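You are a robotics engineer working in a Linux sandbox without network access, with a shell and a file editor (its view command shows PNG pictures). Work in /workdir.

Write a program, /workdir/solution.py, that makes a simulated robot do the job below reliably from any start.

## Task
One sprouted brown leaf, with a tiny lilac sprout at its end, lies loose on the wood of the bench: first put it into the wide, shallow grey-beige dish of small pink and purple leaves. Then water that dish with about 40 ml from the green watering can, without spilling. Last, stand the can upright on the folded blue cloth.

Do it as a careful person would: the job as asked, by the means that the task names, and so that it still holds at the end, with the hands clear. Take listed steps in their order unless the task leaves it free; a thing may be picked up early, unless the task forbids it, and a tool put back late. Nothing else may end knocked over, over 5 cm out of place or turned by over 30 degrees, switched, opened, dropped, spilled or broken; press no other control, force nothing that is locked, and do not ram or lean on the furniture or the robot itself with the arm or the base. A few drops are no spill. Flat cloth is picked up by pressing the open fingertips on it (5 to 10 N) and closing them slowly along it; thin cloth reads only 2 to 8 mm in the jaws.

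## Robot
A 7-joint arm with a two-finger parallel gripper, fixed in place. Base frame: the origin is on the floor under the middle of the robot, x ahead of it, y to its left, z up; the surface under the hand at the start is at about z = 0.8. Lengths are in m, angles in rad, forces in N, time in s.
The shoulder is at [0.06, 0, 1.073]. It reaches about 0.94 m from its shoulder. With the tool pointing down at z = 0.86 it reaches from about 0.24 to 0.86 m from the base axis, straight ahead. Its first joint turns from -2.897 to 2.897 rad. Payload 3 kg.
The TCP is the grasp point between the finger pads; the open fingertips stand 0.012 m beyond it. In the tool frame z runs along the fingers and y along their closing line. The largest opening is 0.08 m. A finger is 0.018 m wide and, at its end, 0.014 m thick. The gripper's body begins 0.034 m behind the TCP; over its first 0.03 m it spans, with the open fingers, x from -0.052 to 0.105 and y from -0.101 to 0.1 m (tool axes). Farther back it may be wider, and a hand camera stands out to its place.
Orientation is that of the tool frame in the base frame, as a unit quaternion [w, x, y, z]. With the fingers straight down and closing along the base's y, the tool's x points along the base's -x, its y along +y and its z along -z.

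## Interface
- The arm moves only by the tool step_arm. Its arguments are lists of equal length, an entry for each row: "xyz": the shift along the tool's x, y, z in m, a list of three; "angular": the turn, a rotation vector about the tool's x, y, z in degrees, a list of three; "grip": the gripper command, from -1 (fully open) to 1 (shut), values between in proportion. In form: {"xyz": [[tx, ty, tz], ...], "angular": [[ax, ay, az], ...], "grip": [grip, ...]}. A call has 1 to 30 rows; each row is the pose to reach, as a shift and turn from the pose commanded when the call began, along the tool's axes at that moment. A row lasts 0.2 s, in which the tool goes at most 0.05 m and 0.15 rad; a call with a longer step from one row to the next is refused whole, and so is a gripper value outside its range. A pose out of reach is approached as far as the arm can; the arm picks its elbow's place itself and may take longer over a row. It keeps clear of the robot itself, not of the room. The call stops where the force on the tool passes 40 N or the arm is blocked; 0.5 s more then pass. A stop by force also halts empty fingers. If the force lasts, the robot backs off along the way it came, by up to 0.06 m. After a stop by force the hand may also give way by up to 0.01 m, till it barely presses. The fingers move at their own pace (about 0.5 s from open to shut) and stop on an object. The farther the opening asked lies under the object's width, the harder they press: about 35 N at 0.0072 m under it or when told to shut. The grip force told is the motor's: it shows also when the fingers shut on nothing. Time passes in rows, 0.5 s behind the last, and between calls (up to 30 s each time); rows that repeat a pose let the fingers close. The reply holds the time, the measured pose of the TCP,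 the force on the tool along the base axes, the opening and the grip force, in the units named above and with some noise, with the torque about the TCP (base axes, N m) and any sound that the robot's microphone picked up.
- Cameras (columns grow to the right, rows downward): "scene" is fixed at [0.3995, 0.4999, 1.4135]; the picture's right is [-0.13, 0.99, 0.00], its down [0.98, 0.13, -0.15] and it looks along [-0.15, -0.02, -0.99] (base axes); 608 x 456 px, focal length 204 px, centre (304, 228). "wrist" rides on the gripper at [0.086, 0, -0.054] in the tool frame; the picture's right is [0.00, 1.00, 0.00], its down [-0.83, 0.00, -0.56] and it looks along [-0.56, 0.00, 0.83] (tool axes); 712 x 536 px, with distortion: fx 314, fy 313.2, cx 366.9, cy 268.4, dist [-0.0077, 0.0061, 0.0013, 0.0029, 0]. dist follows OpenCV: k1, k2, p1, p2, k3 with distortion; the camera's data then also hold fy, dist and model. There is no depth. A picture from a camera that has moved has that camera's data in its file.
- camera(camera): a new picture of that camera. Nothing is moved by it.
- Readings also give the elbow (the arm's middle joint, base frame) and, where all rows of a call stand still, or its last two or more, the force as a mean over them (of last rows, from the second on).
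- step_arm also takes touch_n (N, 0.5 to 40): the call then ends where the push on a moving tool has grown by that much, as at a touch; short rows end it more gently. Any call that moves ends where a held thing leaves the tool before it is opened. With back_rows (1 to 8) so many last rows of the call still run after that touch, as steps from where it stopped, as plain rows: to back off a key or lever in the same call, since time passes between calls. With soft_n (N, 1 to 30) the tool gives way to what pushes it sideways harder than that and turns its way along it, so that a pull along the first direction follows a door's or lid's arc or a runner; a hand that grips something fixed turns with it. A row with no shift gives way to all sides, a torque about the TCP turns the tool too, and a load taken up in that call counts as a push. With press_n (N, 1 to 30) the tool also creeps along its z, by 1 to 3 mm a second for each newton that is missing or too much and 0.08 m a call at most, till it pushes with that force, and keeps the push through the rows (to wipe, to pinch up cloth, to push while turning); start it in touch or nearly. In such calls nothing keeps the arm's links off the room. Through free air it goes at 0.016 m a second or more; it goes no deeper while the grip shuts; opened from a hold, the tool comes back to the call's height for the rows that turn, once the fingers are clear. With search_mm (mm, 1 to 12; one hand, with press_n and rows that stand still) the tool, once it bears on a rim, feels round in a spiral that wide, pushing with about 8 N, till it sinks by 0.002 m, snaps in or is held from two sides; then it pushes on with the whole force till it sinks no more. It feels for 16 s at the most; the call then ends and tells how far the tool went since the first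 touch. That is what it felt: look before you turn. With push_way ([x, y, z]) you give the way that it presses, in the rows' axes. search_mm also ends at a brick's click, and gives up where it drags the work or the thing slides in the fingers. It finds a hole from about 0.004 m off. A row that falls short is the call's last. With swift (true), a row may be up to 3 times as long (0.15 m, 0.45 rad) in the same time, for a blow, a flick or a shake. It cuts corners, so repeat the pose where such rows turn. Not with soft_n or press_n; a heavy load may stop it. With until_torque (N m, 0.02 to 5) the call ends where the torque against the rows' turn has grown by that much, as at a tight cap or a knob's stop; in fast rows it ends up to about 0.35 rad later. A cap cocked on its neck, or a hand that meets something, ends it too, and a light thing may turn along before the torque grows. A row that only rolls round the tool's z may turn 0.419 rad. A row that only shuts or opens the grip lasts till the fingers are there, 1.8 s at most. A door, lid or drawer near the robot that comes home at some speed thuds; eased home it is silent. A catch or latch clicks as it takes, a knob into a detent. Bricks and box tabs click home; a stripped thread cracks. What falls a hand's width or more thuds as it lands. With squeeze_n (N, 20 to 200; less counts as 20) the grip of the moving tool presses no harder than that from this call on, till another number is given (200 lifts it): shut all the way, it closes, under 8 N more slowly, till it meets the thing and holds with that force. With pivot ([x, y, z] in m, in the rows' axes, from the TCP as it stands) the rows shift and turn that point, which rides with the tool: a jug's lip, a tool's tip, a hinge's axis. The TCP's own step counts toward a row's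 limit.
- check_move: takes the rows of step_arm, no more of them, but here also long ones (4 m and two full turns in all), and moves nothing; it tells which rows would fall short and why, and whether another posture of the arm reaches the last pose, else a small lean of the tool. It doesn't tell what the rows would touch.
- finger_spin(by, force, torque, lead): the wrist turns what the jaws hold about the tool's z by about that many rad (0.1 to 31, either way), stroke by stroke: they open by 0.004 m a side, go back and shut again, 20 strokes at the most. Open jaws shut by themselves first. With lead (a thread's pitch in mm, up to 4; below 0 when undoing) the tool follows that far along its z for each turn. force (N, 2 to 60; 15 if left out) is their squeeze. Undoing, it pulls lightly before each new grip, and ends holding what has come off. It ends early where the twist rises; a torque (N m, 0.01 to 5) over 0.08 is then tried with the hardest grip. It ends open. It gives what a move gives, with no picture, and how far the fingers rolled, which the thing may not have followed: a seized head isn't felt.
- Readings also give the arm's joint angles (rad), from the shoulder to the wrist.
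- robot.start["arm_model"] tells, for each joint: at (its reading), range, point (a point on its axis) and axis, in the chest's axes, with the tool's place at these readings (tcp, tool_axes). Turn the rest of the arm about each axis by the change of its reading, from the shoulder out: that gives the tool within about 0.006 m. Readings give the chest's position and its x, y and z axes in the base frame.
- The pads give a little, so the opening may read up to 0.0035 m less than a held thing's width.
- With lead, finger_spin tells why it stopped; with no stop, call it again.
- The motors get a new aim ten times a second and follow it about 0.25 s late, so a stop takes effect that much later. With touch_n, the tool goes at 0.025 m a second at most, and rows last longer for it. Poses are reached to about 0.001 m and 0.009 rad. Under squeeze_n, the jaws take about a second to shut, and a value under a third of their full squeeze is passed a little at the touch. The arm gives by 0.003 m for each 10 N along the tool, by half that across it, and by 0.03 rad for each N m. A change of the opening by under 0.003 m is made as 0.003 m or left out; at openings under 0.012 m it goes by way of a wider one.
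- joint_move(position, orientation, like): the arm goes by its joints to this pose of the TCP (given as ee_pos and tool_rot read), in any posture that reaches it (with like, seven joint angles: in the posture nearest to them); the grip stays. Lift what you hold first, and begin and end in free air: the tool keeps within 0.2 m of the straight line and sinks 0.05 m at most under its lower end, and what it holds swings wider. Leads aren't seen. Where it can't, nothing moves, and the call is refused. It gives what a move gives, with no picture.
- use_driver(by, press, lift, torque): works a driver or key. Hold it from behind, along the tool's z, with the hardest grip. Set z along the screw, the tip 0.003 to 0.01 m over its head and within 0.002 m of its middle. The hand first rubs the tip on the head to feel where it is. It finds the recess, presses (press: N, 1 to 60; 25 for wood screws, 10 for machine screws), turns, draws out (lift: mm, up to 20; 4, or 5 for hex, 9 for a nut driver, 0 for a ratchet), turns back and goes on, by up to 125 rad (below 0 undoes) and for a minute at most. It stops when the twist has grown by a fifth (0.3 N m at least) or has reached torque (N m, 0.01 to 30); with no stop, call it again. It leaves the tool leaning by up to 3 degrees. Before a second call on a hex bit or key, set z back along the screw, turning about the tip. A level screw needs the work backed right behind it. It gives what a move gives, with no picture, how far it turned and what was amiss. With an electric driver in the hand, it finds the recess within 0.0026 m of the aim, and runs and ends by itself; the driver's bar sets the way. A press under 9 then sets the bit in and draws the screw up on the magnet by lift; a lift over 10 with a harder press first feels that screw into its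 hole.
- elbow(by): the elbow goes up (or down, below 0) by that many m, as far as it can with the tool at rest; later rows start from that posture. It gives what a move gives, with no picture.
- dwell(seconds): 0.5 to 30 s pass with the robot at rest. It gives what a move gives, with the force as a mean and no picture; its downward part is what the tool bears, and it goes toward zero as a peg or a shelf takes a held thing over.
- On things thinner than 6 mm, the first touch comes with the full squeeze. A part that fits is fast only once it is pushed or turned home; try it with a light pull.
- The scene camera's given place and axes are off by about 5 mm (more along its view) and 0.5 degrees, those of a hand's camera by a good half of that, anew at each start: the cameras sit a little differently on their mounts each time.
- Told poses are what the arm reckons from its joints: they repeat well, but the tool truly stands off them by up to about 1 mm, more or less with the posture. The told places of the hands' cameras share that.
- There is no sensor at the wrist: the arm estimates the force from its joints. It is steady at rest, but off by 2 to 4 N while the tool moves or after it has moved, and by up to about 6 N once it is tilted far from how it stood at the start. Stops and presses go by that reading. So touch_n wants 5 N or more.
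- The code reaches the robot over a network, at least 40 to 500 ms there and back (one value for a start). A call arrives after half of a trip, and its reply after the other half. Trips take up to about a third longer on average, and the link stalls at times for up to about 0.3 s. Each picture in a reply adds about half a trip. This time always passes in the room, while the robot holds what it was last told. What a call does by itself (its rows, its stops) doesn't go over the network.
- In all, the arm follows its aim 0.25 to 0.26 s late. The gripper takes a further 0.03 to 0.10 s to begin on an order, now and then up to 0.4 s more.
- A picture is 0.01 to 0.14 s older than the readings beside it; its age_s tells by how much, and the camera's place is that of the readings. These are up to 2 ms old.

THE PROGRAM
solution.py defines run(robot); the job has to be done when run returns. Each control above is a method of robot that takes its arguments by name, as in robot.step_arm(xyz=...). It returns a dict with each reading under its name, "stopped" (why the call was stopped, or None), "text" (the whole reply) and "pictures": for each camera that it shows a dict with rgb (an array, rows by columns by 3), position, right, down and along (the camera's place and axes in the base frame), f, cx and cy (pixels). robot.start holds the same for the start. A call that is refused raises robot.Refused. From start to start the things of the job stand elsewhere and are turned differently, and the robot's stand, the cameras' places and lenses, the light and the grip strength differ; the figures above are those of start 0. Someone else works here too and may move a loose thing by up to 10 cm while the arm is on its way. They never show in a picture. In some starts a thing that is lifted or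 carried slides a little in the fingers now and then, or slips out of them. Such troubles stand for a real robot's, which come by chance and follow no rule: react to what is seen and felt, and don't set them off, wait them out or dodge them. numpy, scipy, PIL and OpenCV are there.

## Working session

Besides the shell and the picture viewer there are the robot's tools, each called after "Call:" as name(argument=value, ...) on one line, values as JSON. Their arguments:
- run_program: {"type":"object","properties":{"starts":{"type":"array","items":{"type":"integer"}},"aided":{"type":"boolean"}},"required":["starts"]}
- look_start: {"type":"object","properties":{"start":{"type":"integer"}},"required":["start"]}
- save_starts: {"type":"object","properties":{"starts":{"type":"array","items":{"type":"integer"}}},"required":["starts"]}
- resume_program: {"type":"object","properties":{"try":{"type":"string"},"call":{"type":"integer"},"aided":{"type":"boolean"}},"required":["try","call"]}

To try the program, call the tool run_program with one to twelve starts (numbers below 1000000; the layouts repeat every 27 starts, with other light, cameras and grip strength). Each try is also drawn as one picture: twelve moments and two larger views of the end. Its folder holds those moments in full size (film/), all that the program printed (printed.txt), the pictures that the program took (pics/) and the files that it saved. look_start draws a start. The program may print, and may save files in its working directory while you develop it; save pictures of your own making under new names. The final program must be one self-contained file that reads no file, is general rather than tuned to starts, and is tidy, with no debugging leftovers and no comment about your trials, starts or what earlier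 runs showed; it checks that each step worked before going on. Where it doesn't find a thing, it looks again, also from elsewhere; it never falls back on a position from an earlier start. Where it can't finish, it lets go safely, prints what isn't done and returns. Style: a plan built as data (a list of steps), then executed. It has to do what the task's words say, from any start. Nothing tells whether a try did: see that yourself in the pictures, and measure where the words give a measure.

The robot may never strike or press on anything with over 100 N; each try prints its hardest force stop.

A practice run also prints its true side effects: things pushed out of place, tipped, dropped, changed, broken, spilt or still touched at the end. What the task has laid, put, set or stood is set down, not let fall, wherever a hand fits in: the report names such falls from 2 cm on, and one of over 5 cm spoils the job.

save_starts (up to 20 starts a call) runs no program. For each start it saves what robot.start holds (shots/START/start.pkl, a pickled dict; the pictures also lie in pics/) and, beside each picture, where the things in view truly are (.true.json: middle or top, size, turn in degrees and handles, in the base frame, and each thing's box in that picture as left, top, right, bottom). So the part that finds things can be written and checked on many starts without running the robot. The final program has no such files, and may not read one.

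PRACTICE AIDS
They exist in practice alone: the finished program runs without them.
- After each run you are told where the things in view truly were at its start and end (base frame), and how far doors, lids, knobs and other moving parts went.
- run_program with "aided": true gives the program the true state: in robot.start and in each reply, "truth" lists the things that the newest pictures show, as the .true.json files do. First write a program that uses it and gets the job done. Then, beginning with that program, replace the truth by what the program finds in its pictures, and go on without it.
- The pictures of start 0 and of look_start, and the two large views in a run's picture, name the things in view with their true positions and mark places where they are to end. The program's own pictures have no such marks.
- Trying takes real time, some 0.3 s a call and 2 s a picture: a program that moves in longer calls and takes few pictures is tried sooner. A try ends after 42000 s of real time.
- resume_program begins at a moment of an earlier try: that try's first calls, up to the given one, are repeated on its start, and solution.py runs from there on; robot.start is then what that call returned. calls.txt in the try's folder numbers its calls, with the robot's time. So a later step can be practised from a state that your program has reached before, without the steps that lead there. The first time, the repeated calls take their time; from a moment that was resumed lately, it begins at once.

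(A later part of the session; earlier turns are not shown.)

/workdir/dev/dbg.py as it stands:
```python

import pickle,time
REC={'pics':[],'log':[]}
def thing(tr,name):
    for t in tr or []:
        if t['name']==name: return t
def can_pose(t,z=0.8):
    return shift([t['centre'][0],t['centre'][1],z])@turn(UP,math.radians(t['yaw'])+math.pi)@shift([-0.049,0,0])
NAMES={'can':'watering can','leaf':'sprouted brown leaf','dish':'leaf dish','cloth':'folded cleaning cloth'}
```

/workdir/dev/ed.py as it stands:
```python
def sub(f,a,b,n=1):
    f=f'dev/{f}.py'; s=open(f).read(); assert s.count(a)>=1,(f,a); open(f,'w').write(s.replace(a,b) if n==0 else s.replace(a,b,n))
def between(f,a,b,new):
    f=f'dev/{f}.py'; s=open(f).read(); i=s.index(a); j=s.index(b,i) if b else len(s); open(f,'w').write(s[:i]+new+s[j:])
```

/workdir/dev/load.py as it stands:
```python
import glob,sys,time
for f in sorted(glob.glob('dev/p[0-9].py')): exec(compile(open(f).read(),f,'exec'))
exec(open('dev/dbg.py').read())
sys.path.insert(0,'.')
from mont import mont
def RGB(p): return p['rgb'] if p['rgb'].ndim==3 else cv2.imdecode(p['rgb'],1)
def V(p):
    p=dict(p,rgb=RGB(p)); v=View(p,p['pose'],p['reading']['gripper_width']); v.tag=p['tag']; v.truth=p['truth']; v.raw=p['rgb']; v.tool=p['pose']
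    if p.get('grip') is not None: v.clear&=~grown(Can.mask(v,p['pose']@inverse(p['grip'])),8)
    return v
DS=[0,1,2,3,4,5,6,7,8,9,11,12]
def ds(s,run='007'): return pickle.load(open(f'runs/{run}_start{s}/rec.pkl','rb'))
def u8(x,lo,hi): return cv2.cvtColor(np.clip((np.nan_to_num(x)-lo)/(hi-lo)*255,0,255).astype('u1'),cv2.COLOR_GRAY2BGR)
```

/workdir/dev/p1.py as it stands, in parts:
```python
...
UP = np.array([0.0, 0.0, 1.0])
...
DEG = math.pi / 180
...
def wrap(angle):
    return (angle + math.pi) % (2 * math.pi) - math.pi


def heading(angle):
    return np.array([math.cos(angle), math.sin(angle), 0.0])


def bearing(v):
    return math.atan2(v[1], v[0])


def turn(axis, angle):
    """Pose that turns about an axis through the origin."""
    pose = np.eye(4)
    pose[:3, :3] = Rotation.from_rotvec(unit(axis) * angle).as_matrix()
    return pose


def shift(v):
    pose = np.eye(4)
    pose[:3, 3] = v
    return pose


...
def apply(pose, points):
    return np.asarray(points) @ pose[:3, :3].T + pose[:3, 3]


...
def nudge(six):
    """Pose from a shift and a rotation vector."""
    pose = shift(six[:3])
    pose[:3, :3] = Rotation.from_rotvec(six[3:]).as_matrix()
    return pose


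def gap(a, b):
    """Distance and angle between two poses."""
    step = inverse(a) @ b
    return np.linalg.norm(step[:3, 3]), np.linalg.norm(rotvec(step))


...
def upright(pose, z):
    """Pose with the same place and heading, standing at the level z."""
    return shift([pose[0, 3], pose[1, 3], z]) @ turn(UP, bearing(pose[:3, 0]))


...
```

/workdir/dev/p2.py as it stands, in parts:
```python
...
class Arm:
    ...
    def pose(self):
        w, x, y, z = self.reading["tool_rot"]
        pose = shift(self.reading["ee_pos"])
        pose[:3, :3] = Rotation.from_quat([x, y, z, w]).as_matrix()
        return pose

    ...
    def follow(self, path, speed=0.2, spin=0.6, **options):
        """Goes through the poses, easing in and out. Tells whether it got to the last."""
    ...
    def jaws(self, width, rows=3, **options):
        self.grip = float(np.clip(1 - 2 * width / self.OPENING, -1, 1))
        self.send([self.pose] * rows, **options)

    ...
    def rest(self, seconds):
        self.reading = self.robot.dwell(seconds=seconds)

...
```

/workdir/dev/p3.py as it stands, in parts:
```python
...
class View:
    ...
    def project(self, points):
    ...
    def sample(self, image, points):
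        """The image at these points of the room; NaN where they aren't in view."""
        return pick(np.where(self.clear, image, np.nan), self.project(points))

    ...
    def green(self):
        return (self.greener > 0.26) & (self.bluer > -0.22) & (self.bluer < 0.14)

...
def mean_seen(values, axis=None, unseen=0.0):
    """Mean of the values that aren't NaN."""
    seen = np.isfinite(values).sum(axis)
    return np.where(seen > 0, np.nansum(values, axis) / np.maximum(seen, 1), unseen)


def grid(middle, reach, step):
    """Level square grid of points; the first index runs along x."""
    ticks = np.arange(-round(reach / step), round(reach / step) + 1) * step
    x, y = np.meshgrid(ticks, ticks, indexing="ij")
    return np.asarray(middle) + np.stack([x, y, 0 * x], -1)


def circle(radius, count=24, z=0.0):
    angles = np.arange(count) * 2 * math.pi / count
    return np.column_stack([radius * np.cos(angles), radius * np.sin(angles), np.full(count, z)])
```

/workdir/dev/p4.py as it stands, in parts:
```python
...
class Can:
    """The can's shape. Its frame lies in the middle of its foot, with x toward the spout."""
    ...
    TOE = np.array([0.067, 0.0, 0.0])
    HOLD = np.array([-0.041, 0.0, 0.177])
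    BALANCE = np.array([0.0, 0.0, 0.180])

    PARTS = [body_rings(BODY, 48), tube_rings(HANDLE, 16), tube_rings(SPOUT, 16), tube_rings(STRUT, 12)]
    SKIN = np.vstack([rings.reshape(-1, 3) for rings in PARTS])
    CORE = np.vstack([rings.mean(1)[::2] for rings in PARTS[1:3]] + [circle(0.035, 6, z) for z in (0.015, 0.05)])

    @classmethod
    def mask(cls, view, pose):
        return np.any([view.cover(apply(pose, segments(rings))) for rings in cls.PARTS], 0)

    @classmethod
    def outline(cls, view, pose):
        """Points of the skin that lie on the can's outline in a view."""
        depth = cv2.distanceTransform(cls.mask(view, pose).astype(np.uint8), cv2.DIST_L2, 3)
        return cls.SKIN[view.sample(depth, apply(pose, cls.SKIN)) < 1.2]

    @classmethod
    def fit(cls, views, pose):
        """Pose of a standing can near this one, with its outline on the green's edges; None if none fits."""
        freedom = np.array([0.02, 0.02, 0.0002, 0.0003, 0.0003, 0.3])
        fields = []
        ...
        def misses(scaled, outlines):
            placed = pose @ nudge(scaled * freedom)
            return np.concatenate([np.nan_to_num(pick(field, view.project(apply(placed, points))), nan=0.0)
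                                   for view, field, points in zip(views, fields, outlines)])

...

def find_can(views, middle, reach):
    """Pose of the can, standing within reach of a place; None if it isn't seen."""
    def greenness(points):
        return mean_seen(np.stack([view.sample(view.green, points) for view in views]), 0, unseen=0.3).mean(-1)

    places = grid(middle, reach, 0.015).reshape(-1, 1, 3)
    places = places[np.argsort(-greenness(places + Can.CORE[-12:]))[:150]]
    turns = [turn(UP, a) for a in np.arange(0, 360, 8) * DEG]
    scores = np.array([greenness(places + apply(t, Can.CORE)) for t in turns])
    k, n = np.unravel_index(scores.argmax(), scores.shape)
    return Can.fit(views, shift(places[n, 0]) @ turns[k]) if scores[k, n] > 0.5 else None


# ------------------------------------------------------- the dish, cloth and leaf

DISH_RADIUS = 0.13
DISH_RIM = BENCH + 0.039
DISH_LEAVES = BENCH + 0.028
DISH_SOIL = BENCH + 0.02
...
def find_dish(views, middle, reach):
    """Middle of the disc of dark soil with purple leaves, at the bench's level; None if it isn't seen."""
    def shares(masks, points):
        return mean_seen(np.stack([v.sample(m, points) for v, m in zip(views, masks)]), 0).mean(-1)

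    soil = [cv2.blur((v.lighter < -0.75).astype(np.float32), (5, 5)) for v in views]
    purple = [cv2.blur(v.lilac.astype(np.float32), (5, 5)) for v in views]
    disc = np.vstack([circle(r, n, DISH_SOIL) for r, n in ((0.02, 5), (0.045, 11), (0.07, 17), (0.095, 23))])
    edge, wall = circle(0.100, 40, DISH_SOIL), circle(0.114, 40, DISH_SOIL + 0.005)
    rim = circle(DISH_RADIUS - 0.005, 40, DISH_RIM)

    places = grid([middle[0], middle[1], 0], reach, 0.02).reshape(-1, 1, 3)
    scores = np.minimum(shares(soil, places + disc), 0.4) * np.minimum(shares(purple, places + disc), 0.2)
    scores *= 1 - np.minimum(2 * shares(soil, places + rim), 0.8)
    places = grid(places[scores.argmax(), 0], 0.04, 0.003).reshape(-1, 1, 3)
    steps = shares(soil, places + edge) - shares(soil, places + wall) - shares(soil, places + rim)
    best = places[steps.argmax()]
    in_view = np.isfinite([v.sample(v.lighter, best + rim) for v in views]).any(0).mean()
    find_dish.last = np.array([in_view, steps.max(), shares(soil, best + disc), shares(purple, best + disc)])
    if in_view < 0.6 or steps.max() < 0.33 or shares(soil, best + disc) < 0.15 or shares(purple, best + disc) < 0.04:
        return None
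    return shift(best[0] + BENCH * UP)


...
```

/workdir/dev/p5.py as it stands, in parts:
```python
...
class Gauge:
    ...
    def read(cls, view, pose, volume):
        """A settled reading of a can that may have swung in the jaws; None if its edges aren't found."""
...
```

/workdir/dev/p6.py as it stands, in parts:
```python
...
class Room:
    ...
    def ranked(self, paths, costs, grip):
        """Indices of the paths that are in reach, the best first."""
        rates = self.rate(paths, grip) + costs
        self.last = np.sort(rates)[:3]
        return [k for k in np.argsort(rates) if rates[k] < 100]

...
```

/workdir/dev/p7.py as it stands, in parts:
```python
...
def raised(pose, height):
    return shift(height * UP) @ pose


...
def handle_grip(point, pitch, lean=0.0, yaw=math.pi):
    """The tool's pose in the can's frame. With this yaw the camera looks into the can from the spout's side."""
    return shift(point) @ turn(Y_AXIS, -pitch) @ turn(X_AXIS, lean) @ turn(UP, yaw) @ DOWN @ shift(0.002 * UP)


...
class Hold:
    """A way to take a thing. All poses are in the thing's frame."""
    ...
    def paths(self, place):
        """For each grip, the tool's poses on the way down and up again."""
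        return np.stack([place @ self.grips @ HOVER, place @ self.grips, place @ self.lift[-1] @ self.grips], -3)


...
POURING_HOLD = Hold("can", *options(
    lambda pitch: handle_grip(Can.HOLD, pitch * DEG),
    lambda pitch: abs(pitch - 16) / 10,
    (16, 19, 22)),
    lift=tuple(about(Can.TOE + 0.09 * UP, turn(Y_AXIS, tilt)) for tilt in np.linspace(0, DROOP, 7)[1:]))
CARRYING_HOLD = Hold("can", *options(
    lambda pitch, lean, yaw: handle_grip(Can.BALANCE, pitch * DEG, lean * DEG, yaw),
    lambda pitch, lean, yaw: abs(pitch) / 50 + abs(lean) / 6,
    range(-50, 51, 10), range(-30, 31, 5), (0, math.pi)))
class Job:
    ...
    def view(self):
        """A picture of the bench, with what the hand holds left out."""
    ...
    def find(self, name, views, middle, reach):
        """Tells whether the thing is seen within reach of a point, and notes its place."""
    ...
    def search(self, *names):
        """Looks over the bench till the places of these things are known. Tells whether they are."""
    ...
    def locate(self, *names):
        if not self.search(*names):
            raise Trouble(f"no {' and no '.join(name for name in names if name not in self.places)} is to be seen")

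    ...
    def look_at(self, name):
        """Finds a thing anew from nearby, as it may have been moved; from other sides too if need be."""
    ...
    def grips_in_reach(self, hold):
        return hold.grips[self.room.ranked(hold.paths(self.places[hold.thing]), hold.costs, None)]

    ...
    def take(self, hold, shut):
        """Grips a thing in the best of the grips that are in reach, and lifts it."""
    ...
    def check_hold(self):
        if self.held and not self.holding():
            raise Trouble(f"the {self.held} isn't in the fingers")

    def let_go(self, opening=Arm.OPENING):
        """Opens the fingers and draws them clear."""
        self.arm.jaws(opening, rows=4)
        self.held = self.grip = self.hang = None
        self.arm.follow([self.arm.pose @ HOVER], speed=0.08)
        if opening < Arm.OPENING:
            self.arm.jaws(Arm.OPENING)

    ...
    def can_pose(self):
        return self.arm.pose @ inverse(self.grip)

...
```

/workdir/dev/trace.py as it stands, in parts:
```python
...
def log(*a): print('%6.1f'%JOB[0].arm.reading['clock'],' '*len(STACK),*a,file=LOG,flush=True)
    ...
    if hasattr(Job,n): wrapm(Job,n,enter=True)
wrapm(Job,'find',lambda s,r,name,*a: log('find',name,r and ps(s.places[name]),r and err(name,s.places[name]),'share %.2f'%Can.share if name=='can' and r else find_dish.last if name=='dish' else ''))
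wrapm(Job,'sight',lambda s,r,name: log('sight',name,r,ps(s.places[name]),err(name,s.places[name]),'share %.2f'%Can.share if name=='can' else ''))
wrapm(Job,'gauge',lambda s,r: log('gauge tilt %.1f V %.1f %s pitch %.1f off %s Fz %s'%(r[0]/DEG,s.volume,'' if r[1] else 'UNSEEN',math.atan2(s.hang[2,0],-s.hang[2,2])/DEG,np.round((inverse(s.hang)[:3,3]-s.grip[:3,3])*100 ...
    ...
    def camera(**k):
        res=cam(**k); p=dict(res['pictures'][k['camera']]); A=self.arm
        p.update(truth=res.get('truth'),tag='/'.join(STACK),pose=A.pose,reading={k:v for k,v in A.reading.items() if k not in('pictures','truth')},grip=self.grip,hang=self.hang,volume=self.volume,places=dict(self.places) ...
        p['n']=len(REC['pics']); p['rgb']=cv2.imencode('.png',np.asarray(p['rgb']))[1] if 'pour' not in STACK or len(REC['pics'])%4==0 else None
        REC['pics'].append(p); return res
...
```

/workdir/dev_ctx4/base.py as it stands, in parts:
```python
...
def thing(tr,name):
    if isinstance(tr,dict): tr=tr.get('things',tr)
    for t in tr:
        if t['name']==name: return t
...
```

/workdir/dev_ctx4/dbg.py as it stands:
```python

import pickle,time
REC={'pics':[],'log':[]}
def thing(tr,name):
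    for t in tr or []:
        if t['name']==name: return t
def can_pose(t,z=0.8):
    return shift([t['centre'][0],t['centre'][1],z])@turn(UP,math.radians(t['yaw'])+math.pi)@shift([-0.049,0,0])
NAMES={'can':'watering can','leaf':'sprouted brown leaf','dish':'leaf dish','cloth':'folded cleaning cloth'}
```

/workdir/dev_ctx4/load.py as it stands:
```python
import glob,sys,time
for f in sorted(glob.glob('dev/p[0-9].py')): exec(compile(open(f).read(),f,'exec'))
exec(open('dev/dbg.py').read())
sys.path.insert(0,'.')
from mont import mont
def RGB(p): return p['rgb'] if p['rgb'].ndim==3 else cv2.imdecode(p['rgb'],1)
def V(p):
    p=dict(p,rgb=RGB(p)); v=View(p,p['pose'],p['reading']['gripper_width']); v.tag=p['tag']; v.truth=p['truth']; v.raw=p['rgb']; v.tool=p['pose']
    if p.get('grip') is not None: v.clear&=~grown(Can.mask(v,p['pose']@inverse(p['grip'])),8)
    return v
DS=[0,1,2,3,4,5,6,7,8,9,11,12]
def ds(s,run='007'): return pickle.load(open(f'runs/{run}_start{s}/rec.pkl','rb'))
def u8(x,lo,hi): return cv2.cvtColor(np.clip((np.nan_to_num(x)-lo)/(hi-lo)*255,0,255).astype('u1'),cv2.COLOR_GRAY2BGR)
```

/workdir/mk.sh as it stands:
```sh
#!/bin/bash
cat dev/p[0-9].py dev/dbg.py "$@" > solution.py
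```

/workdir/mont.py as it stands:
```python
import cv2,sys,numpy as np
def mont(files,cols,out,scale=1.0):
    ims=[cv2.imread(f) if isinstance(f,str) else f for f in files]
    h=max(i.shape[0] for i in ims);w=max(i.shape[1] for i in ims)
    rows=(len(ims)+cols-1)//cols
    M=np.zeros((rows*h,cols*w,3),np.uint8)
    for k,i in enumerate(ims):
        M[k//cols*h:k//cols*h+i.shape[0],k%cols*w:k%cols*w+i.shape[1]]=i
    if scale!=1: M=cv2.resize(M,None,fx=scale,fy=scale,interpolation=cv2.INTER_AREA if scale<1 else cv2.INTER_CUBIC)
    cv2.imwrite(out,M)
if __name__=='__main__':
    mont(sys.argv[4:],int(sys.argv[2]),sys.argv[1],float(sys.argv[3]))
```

```bash
cd /workdir && python - <<'EOF'
exec(open('dev/ed.py').read())
between('p4','def find_can(','# ------------------------------------------------------- the dish','''def find_can(views, middle, reach):
    """Pose of the can, standing within reach of a place; None if it isn't seen."""
    def greenness(points):
        return mean_seen(np.stack([view.sample(view.green, points) for view in views]), 0, unseen=0.3).mean(-1)

    places = grid(middle, reach, 0.015).reshape(-1, 1, 3)
    places = places[np.argsort(-greenness(places + Can.CORE[-12:]))[:150]]
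    turns = np.array([turn(UP, a) for a in np.arange(0, 360, 8) * DEG])
    scores = np.array([greenness(places + apply(t, Can.CORE)) for t in turns])
    fits = []
    while scores.max() > 0.5:    # seen end on, the can looks much the same either way round
        k, n = np.unravel_index(scores.argmax(), scores.shape)
        fits.append(Can.fit(views, shift(places[n, 0]) @ turns[k]))
        scores[turns[:, :2, 0] @ turns[k, :2, 0] > 0.5] = 0
    return max((pose for pose in fits if pose is not None), key=lambda pose: Can.match(views, pose), default=None)


''')
sub('p4','''    @classmethod
    def outline(''','''    @classmethod
    def match(cls, views, pose):
        """The green pixels that the can covers in the views, less the others that it covers."""
        return sum(np.where(view.green, 1, -1)[cls.mask(view, pose) & view.clear].sum() for view in views)

    @classmethod
    def outline(''')
EOF
cat > dev/t21.py <<'EOF'
exec(open('dev/load.py').read())
np.set_printoptions(precision=2,suppress=True)
from multiprocessing import Pool
def work(f):
    out=[]; rng=np.random.default_rng(1)
    d=pickle.load(open(f,'rb'))
    for p in d['pics']:
        if p['rgb'] is None or p.get('grip') is not None: continue
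        tag=p['tag']
        if not ('can' in tag and (tag.endswith('look_at') or tag.endswith('sight'))): continue
        pl=p['places'].get('can')
        if pl is None: continue
        if 'start120' in f and p['n'] in (12,13): pl=pl@turn(UP,math.pi)
        v=V(p); ref=Can.fit([v],pl); t=time.time()
        P=find_can([v],pl[:3,3]+heading(rng.uniform(0,7))*0.08,0.16); t=time.time()-t
        g=gap(ref,P) if P is not None and ref is not None else (9,9)
        m=Can.mask(v,P)&v.clear if P is not None else v.clear
        out.append((g[0]>0.002 or g[1]>0.02,t,v.green[m].mean(),'%s %d %s %.4f %.1f'%(f.split('/')[1],p['n'],tag[-28:],g[0],g[1]/DEG)))
    return out
with Pool(2) as P:
    R=sum(P.map(work,sorted(glob.glob('runs/029_start*/rec.pkl')+glob.glob('runs/027_start*/rec.pkl'))),[])
print(len(R),'time',np.percentile([r[1] for r in R],[50,100]),'green',np.percentile([r[2] for r in R],[0,5,50]))
for r in R:
    if r[0]: print(r[3])
EOF
OMP_NUM_THREADS=1 python dev/t21.py | cut -c1-130
```

```text
84 time [0.18 0.39] green [0.07 0.74 0.81]
027_start13 6 take_can/look_at 0.0022 0.3
027_start26 81 stand_can/look_at 0.0022 0.1
027_start26 85 stand_can/look_at 0.0023 0.1
029_start109 6 take_can/move_can/take/sight 9.0000 515.7
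029_start109 52 check_can/look_at 0.0024 0.0
029_start113 8 take_can/take/sight 0.0007 179.8
```

```bash
cd /workdir && cat > dev/t22.py <<'EOF'
exec(open('dev/load.py').read())
np.set_printoptions(precision=2,suppress=True)
from multiprocessing import Pool
def work(f):
    out=[]; rng=np.random.default_rng(1)
    d=pickle.load(open(f,'rb'))
    for p in d['pics']:
        if p['rgb'] is None or p.get('grip') is not None: continue
        tag=p['tag']
        if not ('can' in tag and tag.endswith('sight')): continue
        pl=p['places'].get('can')
        if 'start120' in f and p['n'] in (12,13): pl=pl@turn(UP,math.pi)
        v=V(p); ref=Can.fit([v],pl)
        m=Can.mask(v,ref)&v.clear; out.append((0,Can.share,v.green[m].mean(),0,0))
        for k in range(12):
            wrong=shift(heading(rng.uniform(0,7))*rng.uniform(0.015,0.06))@ref@turn(UP,rng.normal()*0.1)
            P=Can.fit([v],wrong)
            if P is None: out.append((1,0,0,0,0)); continue
            m=Can.mask(v,P)&v.clear; g=gap(P,wrong); e=gap(P,ref)
            out.append((2 if e[0]<0.003 else 3 if g[0]>0.012 or g[1]>0.07 else 4,Can.share,v.green[m].mean(),e[0]*1000,e[1]/DEG))
    return out
with Pool(2) as P:
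    R=np.array(sum(P.map(work,sorted(glob.glob('runs/029_start*/rec.pkl')+glob.glob('runs/027_start*/rec.pkl'))),[]))
for c,n in enumerate(['ref','none','right','wrong, noticed','wrong, accepted']):
    r=R[R[:,0]==c]; print(n,len(r),len(r) and np.percentile(r[:,1:],[0,50,100],axis=0).T.tolist().__repr__()[:0],*(np.percentile(r[:,1:],[0,50,100],axis=0).T if len(r) else []))
EOF
OMP_NUM_THREADS=1 python dev/t22.py | cut -c1-200
```

```text
ref 29  [0.47 0.74 0.93] [0.75 0.79 0.9 ] [0. 0. 0.] [0. 0. 0.]
none 92  [0. 0. 0.] [0. 0. 0.] [0. 0. 0.] [0. 0. 0.]
right 254  [0.45 0.77 0.95] [0.75 0.79 0.9 ] [0.   0.18 1.83] [0.   0.06 0.59]
wrong, noticed 2  [0.44 0.46 0.49] [0.28 0.49 0.71] [ 31.82  76.26 120.71] [0.17 0.24 0.32]
wrong, accepted 0 0
```

```bash
cd /workdir && python - <<'EOF'
exec(open('dev/ed.py').read())
between('p4','        cls.share = np.mean','def find_can(','''        pose = upright(pose @ nudge(scaled * freedom), pose[2, 3])
        on_edges = np.mean(abs(misses(scaled, outlines)) < 1.5)
        return pose if on_edges > 0.33 and cls.match(views, pose) > 0 else None


''')
EOF
sed -n 55,75p dev/p4.py | head -0; grep -n "placed = pose" dev/p4.py; sed -n '/> take_can/,/> let_hang/p' runs/029_start108/log.txt | cut -c1-190 | head -70;  sed -n '/> take_can/,/> let_hang/p' runs/029_start112/log.txt | cut -c1-190 | head -30
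```

```text
74:            placed = pose @ nudge(scaled * freedom)
  34.5  > take_can
  34.5   ranked 0 of 3 [] [206.4  206.99 207.59]
  34.5   > move_can
  34.5    > look_at can
  34.5     ranked 3 of 20 0 [0.64 1.02 1.03]
  38.1     travel [ 49.  73.  33.  49.   0. -19.] route 0 cost 0.29 len 0.29 q [ 1.11  0.37 -0.3   1.53  0.14  0.93 -0.08]
  38.1     find can (0.677 0.670 0.800 h178)  share 0.76
  38.1    > take can
  38.1     ranked 11 of 286 6 [4.59 4.95 5.08]
  47.6     travel [ 49.  86.  23. 185. -11.  50.] route 3 cost 0.85 len 0.85 q [ 1.01  0.82 -0.18  1.22 -0.83  0.5  -1.67]
  47.6     sight can True (0.673 0.671 0.800 h177)  share 0.66
  51.5     send True {'touch_n': 12} z 0.9788 aim 0.9788 w 0.08 0.1 F [-1.4, 0.6, 1.1]  
  55.9     send True {'squeeze_n': 20} z 0.9784 aim 0.9788 w 0.0168 17.2 F [-1.3, 1.0, 1.3]  
  58.2     send False {} z 1.0191 aim 1.0188 w 0.0 11.5 F [-0.3, -0.7, -0.5] stopped in row 9: the held thing left the tool; the commanded pose is now the measured one 
  58.2     !! take the can isn't in the fingers
  58.2  > recover
  58.2   > let_go
  62.3  > check_water
  62.3   !! check_water the dish hasn't got its water
  62.3  > take_can
  62.3   ranked 0 of 3 [] [204.74 205.18 205.63]
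  62.3   > move_can
  62.3    > look_at can
  62.3     ranked 3 of 20 0 [0.77 1.07 1.19]
  71.3     travel [ 50.  73.  33.  50.  -0. -19.] route 3 cost 0.83 len 0.83 q [ 1.07  0.36 -0.24  1.54  0.11  0.92 -0.06]
  71.3     find can False False 
  71.3     !! look_at the can isn't where it was
  71.3  > recover
  71.3   > let_go
  75.3  > check_water
  75.3   !! check_water the dish hasn't got its water
  75.3  > search dish can
  79.0   travel [80. 39. 42. 80.  0.  0.] route 0 cost 0.47 len 0.47 q [ 1.41 -0.54 -0.01  2.23 -0.01  1.45  0.01]
  79.0   find can (0.669 0.675 0.800 h-172)  share 0.79
  79.0  > take_can
  79.0   ranked 0 of 3 [] [205.49 205.96 206.44]
  79.0   > move_can
  79.0    > look_at can
  79.0     ranked 3 of 20 0 [0.7  1.09 1.1 ]
  83.3     travel [ 50.  72.  33.  50.  -0. -19.] route 0 cost 0.49 len 0.49 q [ 1.1   0.35 -0.27  1.56  0.12  0.93 -0.07]
  83.3     find can (0.677 0.680 0.800 h-173)  share 0.93
  83.3    > take can
  83.3     ranked 7 of 286 8 [4.15 4.25 5.  ]
  93.2     travel [ 49.  87.  23. 191.  -7.  50.] route 3 cost 0.87 len 0.87 q [ 0.97  0.84 -0.14  1.18 -0.82  0.48 -1.8 ]
  93.2     sight can True (0.670 0.676 0.800 h-173)  share 0.63
  97.0     send True {'touch_n': 12} z 0.9798 aim 0.9787 w 0.08 0.1 F [-0.9, -0.4, 0.1]  
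 101.3     send True {'squeeze_n': 20} z 0.9790 aim 0.9798 w 0.0166 17.9 F [-0.2, 0.2, 0.2]  
 102.9     send False {} z 1.0139 aim 1.0187 w 0.0 0.1 F [0.2, -0.3, -1.1] stopped in row 7: the held thing left the tool; the commanded pose is now the measured one 
 102.9     !! take the can isn't in the fingers
 102.9  > recover
 102.9   > let_go
 107.0  > check_water
 107.0   !! check_water the dish hasn't got its water
 107.0  > take_can
 107.0   ranked 0 of 3 [] [205.14 205.58 206.04]
 107.0   > move_can
 107.0    > look_at can
 107.0     ranked 3 of 20 0 [0.78 1.08 1.2 ]
 116.1     travel [ 50.  73.  33.  50.   0. -19.] route 3 cost 0.85 len 0.85 q [ 1.05  0.35 -0.22  1.55  0.1   0.92 -0.06]
 116.1     find can (0.676 0.678 0.800 h-165)  share 0.79
 116.1    > take can
 116.1     ranked 11 of 286 10 [2.88 3.28 4.13]
 125.9     travel [ 49.  87.  23. 197.  -4.  50.] route 3 cost 0.88 len 0.88 q [ 0.95  0.83 -0.1   1.2  -0.81  0.46 -1.91]
 125.9     sight can True (0.671 0.678 0.800 h-166)  share 0.58
 129.8     send True {'touch_n': 12} z 0.9796 aim 0.9787 w 0.08 0.2 F [-0.7, 0.7, 1.8]  
 134.2     send True {'squeeze_n': 20} z 0.9791 aim 0.9796 w 0.0164 16.8 F [-0.4, 0.1, 2.1]  
 136.4    > park_can
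 136.4     > set_down
 136.4      ranked 179 of 612 378 [0.67 0.71 0.73]
 141.0      travel [ 59.  69.  21. 182.  -4.  50.] route 0 cost 0.25 len 0.25 q [ 1.38  0.38 -0.28  1.88 -1.09  0.7  -1.23]
  41.2  > take_can
  41.2   ranked 0 of 3 [] [202.12 202.35 202.61]
  41.2   > move_can
  41.2    > look_at can
  41.2     ranked 15 of 20 1 [0.21 0.35 0.57]
  46.1     travel [47. 64. 36. 47.  0. -6.] route 0 cost 0.37 len 0.37 q [ 0.77  0.17  0.05  1.65 -0.01  1.23  0.01]
  46.1     find can (0.570 0.497 0.800 h102)  share 0.90
  46.1    > take can
  46.1     ranked 91 of 286 142 [0.86 1.22 1.44]
  51.0     travel [ 44.  71.  25. 102.   0.   0.] route 0 cost 0.24 len 0.24 q [ 0.71  0.55  0.08  1.33 -0.05  1.26 -0.98]
  51.0     sight can True (0.573 0.494 0.800 h102)  share 0.91
  56.1     send True {'touch_n': 12} z 0.9776 aim 0.9780 w 0.0796 0.1 F [0.0, 0.8, 1.3]  
  60.1     send True {'squeeze_n': 20} z 0.9781 aim 0.9776 w 0.016 19.4 F [0.0, 1.2, 1.3]  
  62.6    > park_can
  62.6     > set_down
  62.6      ranked 240 of 408 197 [0.47 0.51 0.52]
  66.0       send False {} z 1.0131 aim 1.0080 w 0.0 19.1 F [-0.7, -2.0, 0.0] stopped in row 8: the held thing left the tool; the commanded pose is now the measured one 
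  66.0       !! travel the can isn't in the fingers
  66.0  > recover
  66.0   > let_go
  70.8  > check_water
  70.8   !! check_water the dish hasn't got its water
  70.8  > take_can
  70.8   ranked 3 of 3 0 [0.72 0.86 1.  ]
  70.8   > look_at can
  70.8    ranked 17 of 20 1 [0.27 0.4  0.55]
  75.1    travel [57. 57. 36. 57.  0. -6.] route 0 cost 0.28 len 0.28 q [ 0.77 -0.05  0.23  1.92  0.01  1.17 -0.01]
  75.1    find can (0.477 0.521 0.800 h125)  share 0.85
  75.1   > take can
  75.1    ranked 3 of 3 0 [0.73 0.88 1.02]
```

```bash
cd /workdir && cat > dev/t10.py <<'EOF'
exec(open('dev/load.py').read())
import json
np.set_printoptions(precision=2,suppress=True)
class R: pass
mix=list(product(range(-50, 51, 10), range(-30, 31, 5), (0, 180)))
for s in range(27):
    st=pickle.load(open(f'shots/{s}/start.pkl','rb')); r=R(); r.start=st; J=Job(r)
    tr=json.load(open(f'shots/{s}/pics/000_scene.true.json'))['things']+json.load(open(f'shots/{s}/pics/000_wrist.true.json'))['things']
    J.room.bare[:]=True
    if not thing(tr,NAMES['can']): print(s,'no can'); continue
    P=J.places['can']=can_pose(thing(tr,NAMES['can']))
    out=P[:3,3]-J.room.foot
    n=len(J.grips_in_reach(POURING_HOLD))
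    k=J.room.ranked(CARRYING_HOLD.paths(P),CARRYING_HOLD.costs,None)
    print(s,'dist %.3f rel %.0f'%(np.linalg.norm(out),wrap(bearing(P[:3,0])-bearing(out))/DEG),'pour',n,'carry',[mix[i] for i in k[:2]],J.room.last[:2])
EOF
python dev/t10.py
```

```text
0 dist 0.907 rel 130 pour 0 carry [(-50, -10, 0), (-50, -15, 0)] [3.7  3.86]
1 dist 0.714 rel 22 pour 0 carry [(0, 0, 0), (10, 0, 0)] [0.22 0.41]
2 dist 0.758 rel 149 pour 0 carry [(0, 0, 180), (-10, 0, 180)] [0.22 0.39]
3 dist 0.729 rel -96 pour 3 carry [(0, 0, 0), (0, 0, 180)] [0.14 0.3 ]
4 dist 0.717 rel 58 pour 0 carry [(0, 0, 0), (10, 0, 0)] [0.3 0.5]
5 dist 0.810 rel -20 pour 0 carry [(10, 0, 0), (10, 0, 180)] [0.38 0.59]
6 dist 0.742 rel 77 pour 3 carry [(0, 0, 180), (0, 0, 0)] [0.27 0.28]
7 dist 0.814 rel -79 pour 0 carry [(10, 5, 0), (0, 10, 0)] [1.83 1.85]
8 dist 0.836 rel -91 pour 0 carry [(0, 15, 0), (0, 15, 180)] [2.65 2.81]
9 dist 0.879 rel -76 pour 0 carry [(10, 25, 0), (10, 25, 180)] [4.9  5.07]
10 dist 0.710 rel 113 pour 3 carry [(0, 0, 180), (-10, 0, 180)] [0.16 0.35]
11 dist 0.577 rel 120 pour 3 carry [(0, 0, 180), (0, 0, 0)] [0.17 0.19]
12 dist 0.797 rel 162 pour 0 carry [(-10, 0, 180), (-20, 0, 180)] [0.36 0.52]
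13 dist 0.774 rel -43 pour 3 carry [(0, 0, 0), (10, 0, 0)] [0.34 0.38]
14 dist 0.814 rel -71 pour 0 carry [(10, 5, 0), (10, 5, 180)] [1.47 1.64]
15 dist 0.719 rel -154 pour 0 carry [(0, 0, 180), (-10, 0, 180)] [0.2  0.39]
16 dist 0.761 rel -90 pour 3 carry [(0, 0, 0), (0, 0, 180)] [0.21 0.35]
17 dist 0.783 rel -15 pour 1 carry [(10, 0, 0), (10, 0, 180)] [0.41 0.67]
18 dist 0.721 rel 74 pour 3 carry [(0, 0, 0), (10, 0, 180)] [0.22 0.39]
19 dist 0.790 rel -56 pour 1 carry [(10, 0, 0), (10, 0, 180)] [0.41 0.51]
20 dist 0.534 rel -76 pour 3 carry [(0, 0, 0), (0, 0, 180)] [0.16 0.18]
21 dist 0.869 rel 116 pour 0 carry [(-50, -5, 0), (-40, -10, 180)] [2.81 2.86]
22 dist 0.799 rel -77 pour 0 carry [(0, 5, 0), (10, 5, 0)] [1.06 1.18]
23 dist 0.679 rel 2 pour 3 carry [(0, 0, 0), (10, 0, 0)] [0.14 0.32]
24 dist 0.905 rel 129 pour 0 carry [(-50, -10, 0), (-50, -15, 0)] [3.49 3.77]
25 dist 0.763 rel -68 pour 3 carry [(0, 0, 0), (10, 0, 0)] [0.18 0.36]
26 dist 0.674 rel -55 pour 3 carry [(0, 0, 0), (10, 0, 0)] [0.14 0.33]
```

```bash
cd /workdir && sed -n 58,86p dev/p4.py && cat > dev/x_carry.py <<'EOF'

def run(robot):
    job=Job(robot); A=job.arm
    job.locate('can','dish'); job.look_at('can')
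    F=open('log.txt','w')
    def truth():
        return thing(robot.camera(camera='wrist')['truth'],NAMES['can'])
    side=None
    for pt,pitch,lean,sq,deep in [(pt,-50,lean,sq,deep) for lean in (10,20,25) for pt,sq,deep in (((0,0,.18),20,0),((0,0,.18),200,0),((.012,0,.1745),20,0),((0,0,.18),20,.004))]:
        P=job.places['can']; out=P[:3,3]-job.room.foot
        g=[handle_grip(np.array(pt),pitch*DEG,s*lean*DEG,0)@shift(deep*UP) for s in (1,-1)]
        g=max(g,key=lambda g:(P@g)[:2,2]@out[:2])
        hold=Hold('can',np.array([g]),np.zeros(1))
        w=[]
        try:
            job.take(hold,lambda:(A.jaws(0,rows=6,squeeze_n=sq),w.append((A.width,A.squeeze))))
            A.rest(1.0); job.check_hold(); t=truth(); w.append((A.width,A.squeeze))
            A.follow([raised(A.pose,-0.05)],speed=0.012,touch_n=7)
            res='ok tilt %s z %s'%(t and t['tilt'],t and t['centre'][2])
        except Trouble as e: res=str(e)
        job.let_go()
        print(pt,pitch,lean,sq,deep,w,res,file=F,flush=True)
        v=job.view(); job.find('can',[v],P[:3,3],0.1) if False else None
EOF
./mk.sh dev/x_carry.py
```

```text
    def outline(cls, view, pose):
        """Points of the skin that lie on the can's outline in a view."""
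        depth = cv2.distanceTransform(cls.mask(view, pose).astype(np.uint8), cv2.DIST_L2, 3)
        return cls.SKIN[view.sample(depth, apply(pose, cls.SKIN)) < 1.2]

    @classmethod
    def fit(cls, views, pose):
        """Pose of a standing can near this one, with its outline on the green's edges; None if none fits."""
        freedom = np.array([0.02, 0.02, 0.0002, 0.0003, 0.0003, 0.3])
        fields = []
        for view in views:
            green = cv2.medianBlur(view.green.astype(np.uint8), 3)
            inside, outside = (cv2.distanceTransform(m, cv2.DIST_L2, 5) for m in (green, 1 - green))
            fields.append(cv2.GaussianBlur(np.where(green, 0.5 - inside, outside - 0.5), (0, 0), 0.8))

        def misses(scaled, outlines):
            placed = pose @ nudge(scaled * freedom)
            return np.concatenate([np.nan_to_num(pick(field, view.project(apply(placed, points))), nan=0.0)
                                   for view, field, points in zip(views, fields, outlines)])

        scaled = np.zeros(6)
        for slack in np.geomspace(5, 1, 5):
            outlines = [cls.outline(view, pose @ nudge(scaled * freedom)) for view in views]
            if sum(map(len, outlines)) < 60:
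                return None
            scaled = least_squares(lambda s: np.r_[misses(s, outlines), s], scaled, loss="cauchy",
                                   f_scale=slack, max_nfev=12).x
        pose = upright(pose @ nudge(scaled * freedom), pose[2, 3])
        on_edges = np.mean(abs(misses(scaled, outlines)) < 1.5)
```

Call:
run_program(starts=[0], aided=true)

```text
start 0: the program crashed; ended at 12 s after 6 calls; force stops 0; side effects: none; picture: runs/030_start0/film.png
truly, at the start (base frame, m): sprouted brown leaf middle [0.327, 0.531, 0.809], turned -132.0 degrees; leaf dish middle [0.294, 0.825, 0.819], turned 0.0 degrees; watering can middle [0.625, 0.67, 0.894], turned -3.0 degrees; folded cleaning cloth middle [0.159, 0.361, 0.81], turned -155.0 degrees; callused leaf middle [0.039, 0.567, 0.809], turned 0.0 degrees; callused leaf middle [0.047, 0.596, 0.81], turned 0.0 degrees; callused leaf middle [0.034, 0.624, 0.808], turned 0.0 degrees; wide clay saucer middle [0.01, 0.595, 0.811], turned 0.0 degrees; callused leaf middle [-0.011, 0.566, 0.809], turned 0.0 degrees; sprouted pink leaf middle [0.246, 0.754, 0.824], turned 0.0 degrees; sprouted long green leaf middle [0.024, 0.772, 0.874], turned 0.0 degrees; bare long green leaf middle [0.048, 0.785, 0.873], turned 0.0 degrees; sprouted yellowed leaf middle [0.001, 0.768, 0.874], turned 0.0 degrees; sprouted shrivelled leaf middle [0.277, 0.758, 0.823], turned 0.0 degrees; bare green leaf middle [0.315, 0.738, 0.821], turned 0.0 degrees; bare long green leaf middle [-0.02, 0.759, 0.873], turned 0.0 degrees
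truly, at the end (base frame, m): leaf dish middle [0.294, 0.825, 0.819], turned 0.0 degrees; watering can middle [0.625, 0.67, 0.894], turned -3.0 degrees; fresh purple leaf middle [0.507, 0.869, 0.948], turned 0.0 degrees; fresh purple leaf middle [0.46, 0.886, 0.955], turned 0.0 degrees; jade cutting middle [0.65, 0.796, 0.897], turned 0.0 degrees; fresh purple leaf middle [0.535, 0.893, 0.944], turned 0.0 degrees; clay pot with the jade middle [0.65, 0.796, 0.847], turned 0.0 degrees; withered leaf middle [0.443, 0.894, 0.936], turned 0.0 degrees; bare shrivelled leaf middle [0.363, 0.765, 0.82], turned 3.0 degrees; bare green leaf middle [0.315, 0.738, 0.821], turned 0.0 degrees; purple succulent middle [0.489, 0.913, 0.918], turned 0.0 degrees; sprouted purple leaf middle [0.318, 0.776, 0.823], turned 0.0 degrees; sprouted pink leaf middle [0.372, 0.816, 0.823], turned 0.0 degrees; sprouted purple leaf middle [0.347, 0.802, 0.823], turned 0.0 degrees; sprouted pink leaf middle [0.399, 0.84, 0.824], turned -3.0 degrees; sprouted shrivelled leaf middle [0.277, 0.758, 0.823], turned 0.0 degrees
Traceback (most recent call last):
  File "solution.py", line 1404, in run
    job.locate('can','dish'); job.look_at('can')
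                              ~~~~~~~~~~~^^^^^^^
  File "solution.py", line 1021, in look_at
    raise Trouble(f"the {name} isn't where it was")
<run_path>.Trouble: the can isn't where it was
```

```bash
cd /workdir && python - <<'EOF'
exec(open('dev/ed.py').read())
between('p4','        pose = upright(pose @ nudge(scaled','def find_can(','''        on_edges = np.mean(abs(misses(scaled, outlines)) < 1.5)
        fitted = upright(pose @ nudge(scaled * freedom), pose[2, 3])
        return fitted if on_edges > 0.33 and cls.match(views, fitted) > 0 else None


''')
sub('trace',"'share %.2f'%Can.share if name=='can' and r else find_dish.last","find_dish.last")
sub('trace',",'share %.2f'%Can.share if name=='can' else ''))","))")
EOF
OMP_NUM_THREADS=1 python dev/t21.py | cut -c1-130; ./mk.sh dev/x_carry.py
```

```text
84 time [0.18 0.4 ] green [0.07 0.74 0.81]
027_start13 6 take_can/look_at 0.0022 0.3
027_start26 81 stand_can/look_at 0.0022 0.1
027_start26 85 stand_can/look_at 0.0023 0.1
029_start109 6 take_can/move_can/take/sight 9.0000 515.7
029_start109 52 check_can/look_at 0.0024 0.0
029_start113 8 take_can/take/sight 0.0007 179.8
```

Call:
run_program(starts=[0], aided=true)

```text
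start 0: the program ran to its end; ended at 148 s after 77 calls; force stops 0; side effects: none; picture: runs/031_start0/film.png
truly, at the start (base frame, m): sprouted brown leaf middle [0.327, 0.531, 0.809], turned -132.0 degrees; leaf dish middle [0.294, 0.825, 0.819], turned 0.0 degrees; watering can middle [0.625, 0.67, 0.894], turned -3.0 degrees; folded cleaning cloth middle [0.159, 0.361, 0.81], turned -155.0 degrees; callused leaf middle [0.039, 0.567, 0.809], turned 0.0 degrees; callused leaf middle [0.047, 0.596, 0.81], turned 0.0 degrees; callused leaf middle [0.034, 0.624, 0.808], turned 0.0 degrees; wide clay saucer middle [0.01, 0.595, 0.811], turned 0.0 degrees; callused leaf middle [-0.011, 0.566, 0.809], turned 0.0 degrees; sprouted pink leaf middle [0.246, 0.754, 0.824], turned 0.0 degrees; sprouted long green leaf middle [0.024, 0.772, 0.874], turned 0.0 degrees; bare long green leaf middle [0.048, 0.785, 0.873], turned 0.0 degrees; sprouted yellowed leaf middle [0.001, 0.768, 0.874], turned 0.0 degrees; sprouted shrivelled leaf middle [0.277, 0.758, 0.823], turned 0.0 degrees; bare green leaf middle [0.315, 0.738, 0.821], turned 0.0 degrees; bare long green leaf middle [-0.02, 0.759, 0.873], turned 0.0 degrees
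truly, at the end (base frame, m): sprouted brown leaf middle [0.327, 0.531, 0.809], turned -132.0 degrees; leaf dish middle [0.294, 0.825, 0.819], turned 0.0 degrees; watering can middle [0.625, 0.641, 0.894], turned 19.0 degrees; folded cleaning cloth middle [0.159, 0.361, 0.81], turned -155.0 degrees
```

```bash
cd /workdir && cat runs/031_start0/log.txt
```

```text
(0, 0, 0.18) -50 10 20 0 [(0.0166, 20.6), (0.0166, 20.8)] ok tilt 1 z 0.933
(0, 0, 0.18) -50 10 200 0 [(0.0166, 34.4), (0.0166, 35.1)] ok tilt 2 z 0.934
(0.012, 0, 0.1745) -50 10 20 0 [(0.0164, 20.9), (0.0164, 20.3)] ok tilt 1 z 0.933
(0, 0, 0.18) -50 10 20 0.004 [(0.0166, 17.0), (0.0166, 17.4)] ok tilt 0 z 0.933
(0, 0, 0.18) -50 20 20 0 [] the can is out of reach
(0, 0, 0.18) -50 20 200 0 [] the can is out of reach
(0.012, 0, 0.1745) -50 20 20 0 [] the can is out of reach
(0, 0, 0.18) -50 20 20 0.004 [] the can is out of reach
(0, 0, 0.18) -50 25 20 0 [] the can is out of reach
(0, 0, 0.18) -50 25 200 0 [] the can is out of reach
(0.012, 0, 0.1745) -50 25 20 0 [] the can is out of reach
(0, 0, 0.18) -50 25 20 0.004 [] the can is out of reach
```

```bash
cd /workdir && cat > dev/mv.py <<'EOF'
exec(open('dev/load.py').read())
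import json,re
for run in sys.argv[1:]:
  for f in sorted(glob.glob(f'runs/{run}_start*/log.txt')):
    s=int(f.split('_start')[1].split('/')[0]); l=s%27
    tr=json.load(open(f'shots/{l}/pics/000_scene.true.json'))['things']+json.load(open(f'shots/{l}/pics/000_wrist.true.json'))['things']
    out=[]
    for name in ('leaf','dish','can','cloth'):
        t=thing(tr,NAMES[name]); last=None if not t else can_pose(t)[:2,3] if name=='can' else np.array(t['centre'][:2])
        for line in open(f):
            if name=='can' and ('> set_down' in line): last=None
            m=re.search(r'^ *([\d.]+) +(?:find %s|sight %s \w+) \(([-\d.]+) ([-\d.]+)'%(name,name),line)
            if m:
                p=np.array([float(m[2]),float(m[3])])
                if last is not None and np.linalg.norm(p-last)>0.025: out.append('%s@%s %.0fmm'%(name,m[1],1000*np.linalg.norm(p-last)))
                last=p
    print(run,s,out)
EOF
python dev/mv.py 026 027 028 029; grep -n "cost [3-9]" runs/029_start113/log.txt | cut -c1-160
```

```text
026 13 []
026 16 ['can@103.4 398mm']
026 2 []
026 26 []
027 13 []
027 16 []
027 26 []
027 8 []
028 16 []
028 26 []
028 8 []
029 108 []
029 109 []
029 110 []
029 111 []
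029 112 []
029 113 []
029 114 []
029 115 []
029 117 []
029 118 []
029 119 []
029 120 []
50:  57.4      travel [ 57.  69.  21.   0.   0. -10.] route 11 cost 3.60 len 0.71 q [ 0.86  0.45  0.2   1.64 -0.28  1.    1.19]
```

View /workdir/runs/029_start111/film.png

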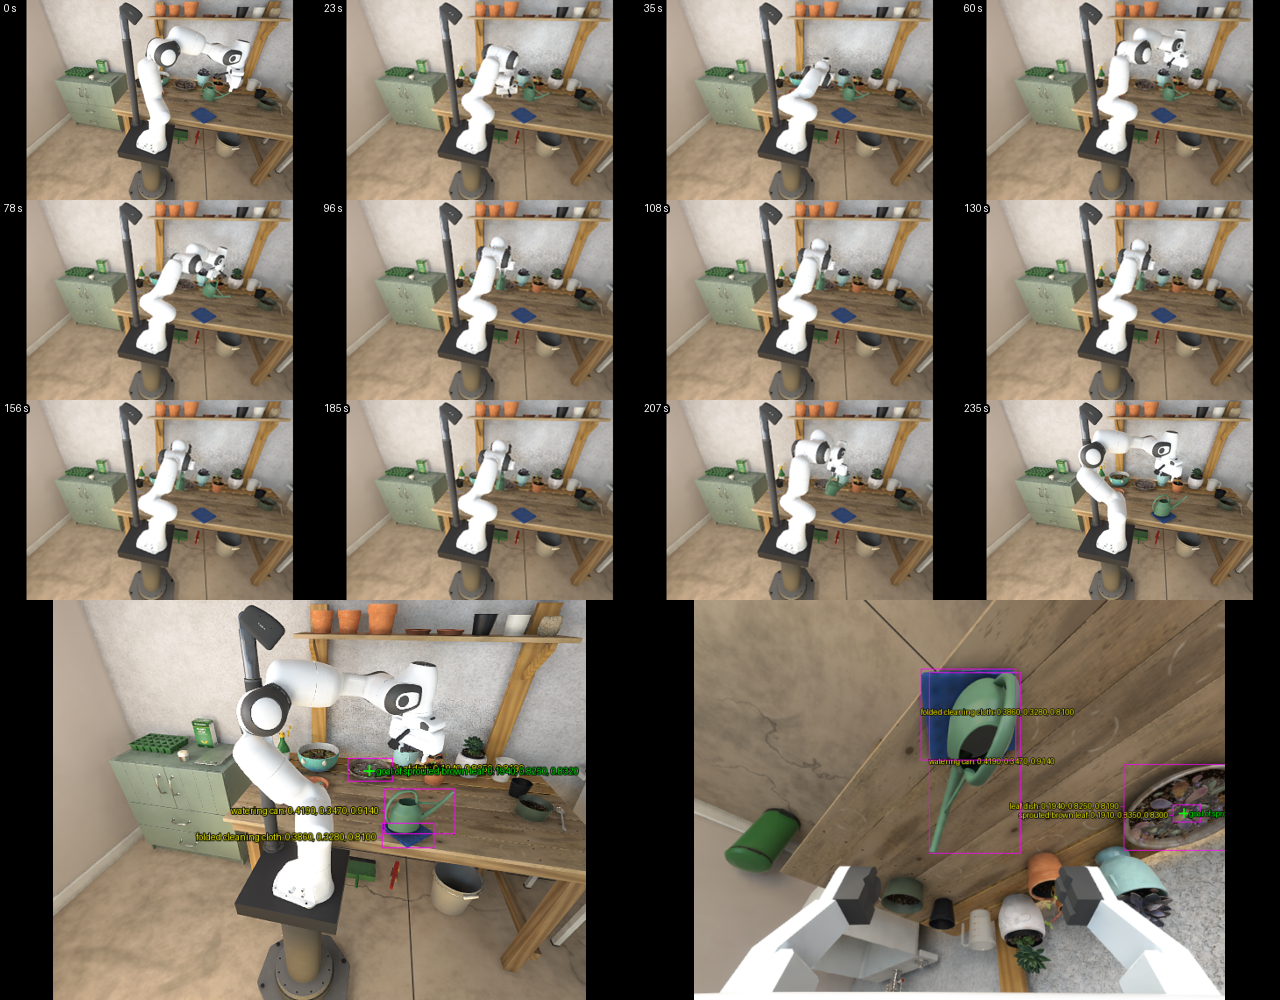

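```bash
cd /workdir && ls runs/029_start111/film runs/029_start111/pics | head -30; python - <<'EOF'
import json,glob
for s in (0,3,7,12,20,25):
    j=json.load(open(f'shots/{s}/pics/000_scene.json')); print(s,{k:j[k] for k in j if k in('position','along','f')})
EOF
grep -n "bring_can_to_dish" -A 9 runs/029_start111/log.txt | cut -c1-150
```

```text
runs/029_start111/film:
00_0s.png
01_23s.png
02_35s.png
03_60s.png
04_78s.png
05_96s.png
06_108s.png
07_130s.png
08_156s.png
09_185s.png
10_207s.png
11_235s.png

runs/029_start111/pics:
000_scene.json
000_scene.png
000_wrist.json
000_wrist.png
002_wrist.json
002_wrist.png
005_wrist.json
005_wrist.png
007_wrist.json
007_wrist.png
019_wrist.json
019_wrist.png
029_wrist.json
029_wrist.png
032_wrist.json
0 {'position': [0.3995, 0.4999, 1.4135], 'along': [-0.1513, -0.0203, -0.9883], 'f': 203.8}
3 {'position': [0.399, 0.6486, 1.4139], 'along': [-0.2899, -0.3909, -0.8736], 'f': 279.8}
7 {'position': [0.2201, -0.4974, 1.5746], 'along': [0.0359, 0.7305, -0.682], 'f': 295.2}
12 {'position': [0.0516, 0.4992, 1.414], 'along': [0.4464, -0.2314, -0.8644], 'f': 243.1}
20 {'position': [0.2213, -0.6476, 1.4148], 'along': [0.3646, 0.6666, -0.6502], 'f': 301.2}
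25 {'position': [0.399, -0.6469, 1.5756], 'along': [-0.2778, 0.8623, -0.4234], 'f': 233.6}
52:  79.9  > bring_can_to_dish
53-  79.9   > look_at dish
54-  79.9    ranked 16 of 48 0 [0.06 0.07 0.07]
55-  83.2    travel [ 73.  64.  27. 180.   0.  -7.] route 0 cost 0.23 len 0.23 q [ 1.18  0.32  0.07  1.64  0.1   1.23 -1.93]
56-  83.2    gauge tilt 22.2 V 313.9  pitch 15.0 off [ 1.  1. -0.] Fz None
57-  83.2    find dish (0.192 0.819 0.800 h0)  [0.85  0.713 0.522 0.12 ]
58-  83.2   ranked 28 of 36 20 [0.36 0.5  0.51]
59-  89.6   travel [ 81.  65.  25. 261.   0.  -7.] route 0 cost 0.36 len 0.30 q [ 1.19  0.4   0.26  1.57 -0.11  1.31 -3.08]
60-  89.6  > tip_to_brink
61-  91.2   gauge tilt 22.0 V 305.5  pitch 15.2 off [2. 1. 1.] Fz -3.65
```

```bash
cd /workdir && cat > dev/t23.py <<'EOF'
exec(open('dev/load.py').read())
ims=[]
for s in (111,113,117,120):
    d=ds(s,'029'); P=[p for p in d['pics'] if p['rgb'] is not None]
    a=[p for p in P if p['tag']=='bring_can_to_dish/look_at'][-1]; b=[p for p in P if p['tag'].startswith('tip_to_brink')][0]
    for p in (a,b):
        im=RGB(p)[...,::-1].copy(); v=V(p)
        for u in v.project(apply(b['places']['dish'],circle(0.13,90,0.039))): cv2.circle(im,tuple(int(x) for x in u),2,(0,255,255),-1)
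        ims.append(im)
mont(ims,4,'v/a.png',0.6)
EOF
python dev/t23.py
```

```text
(no output)
```

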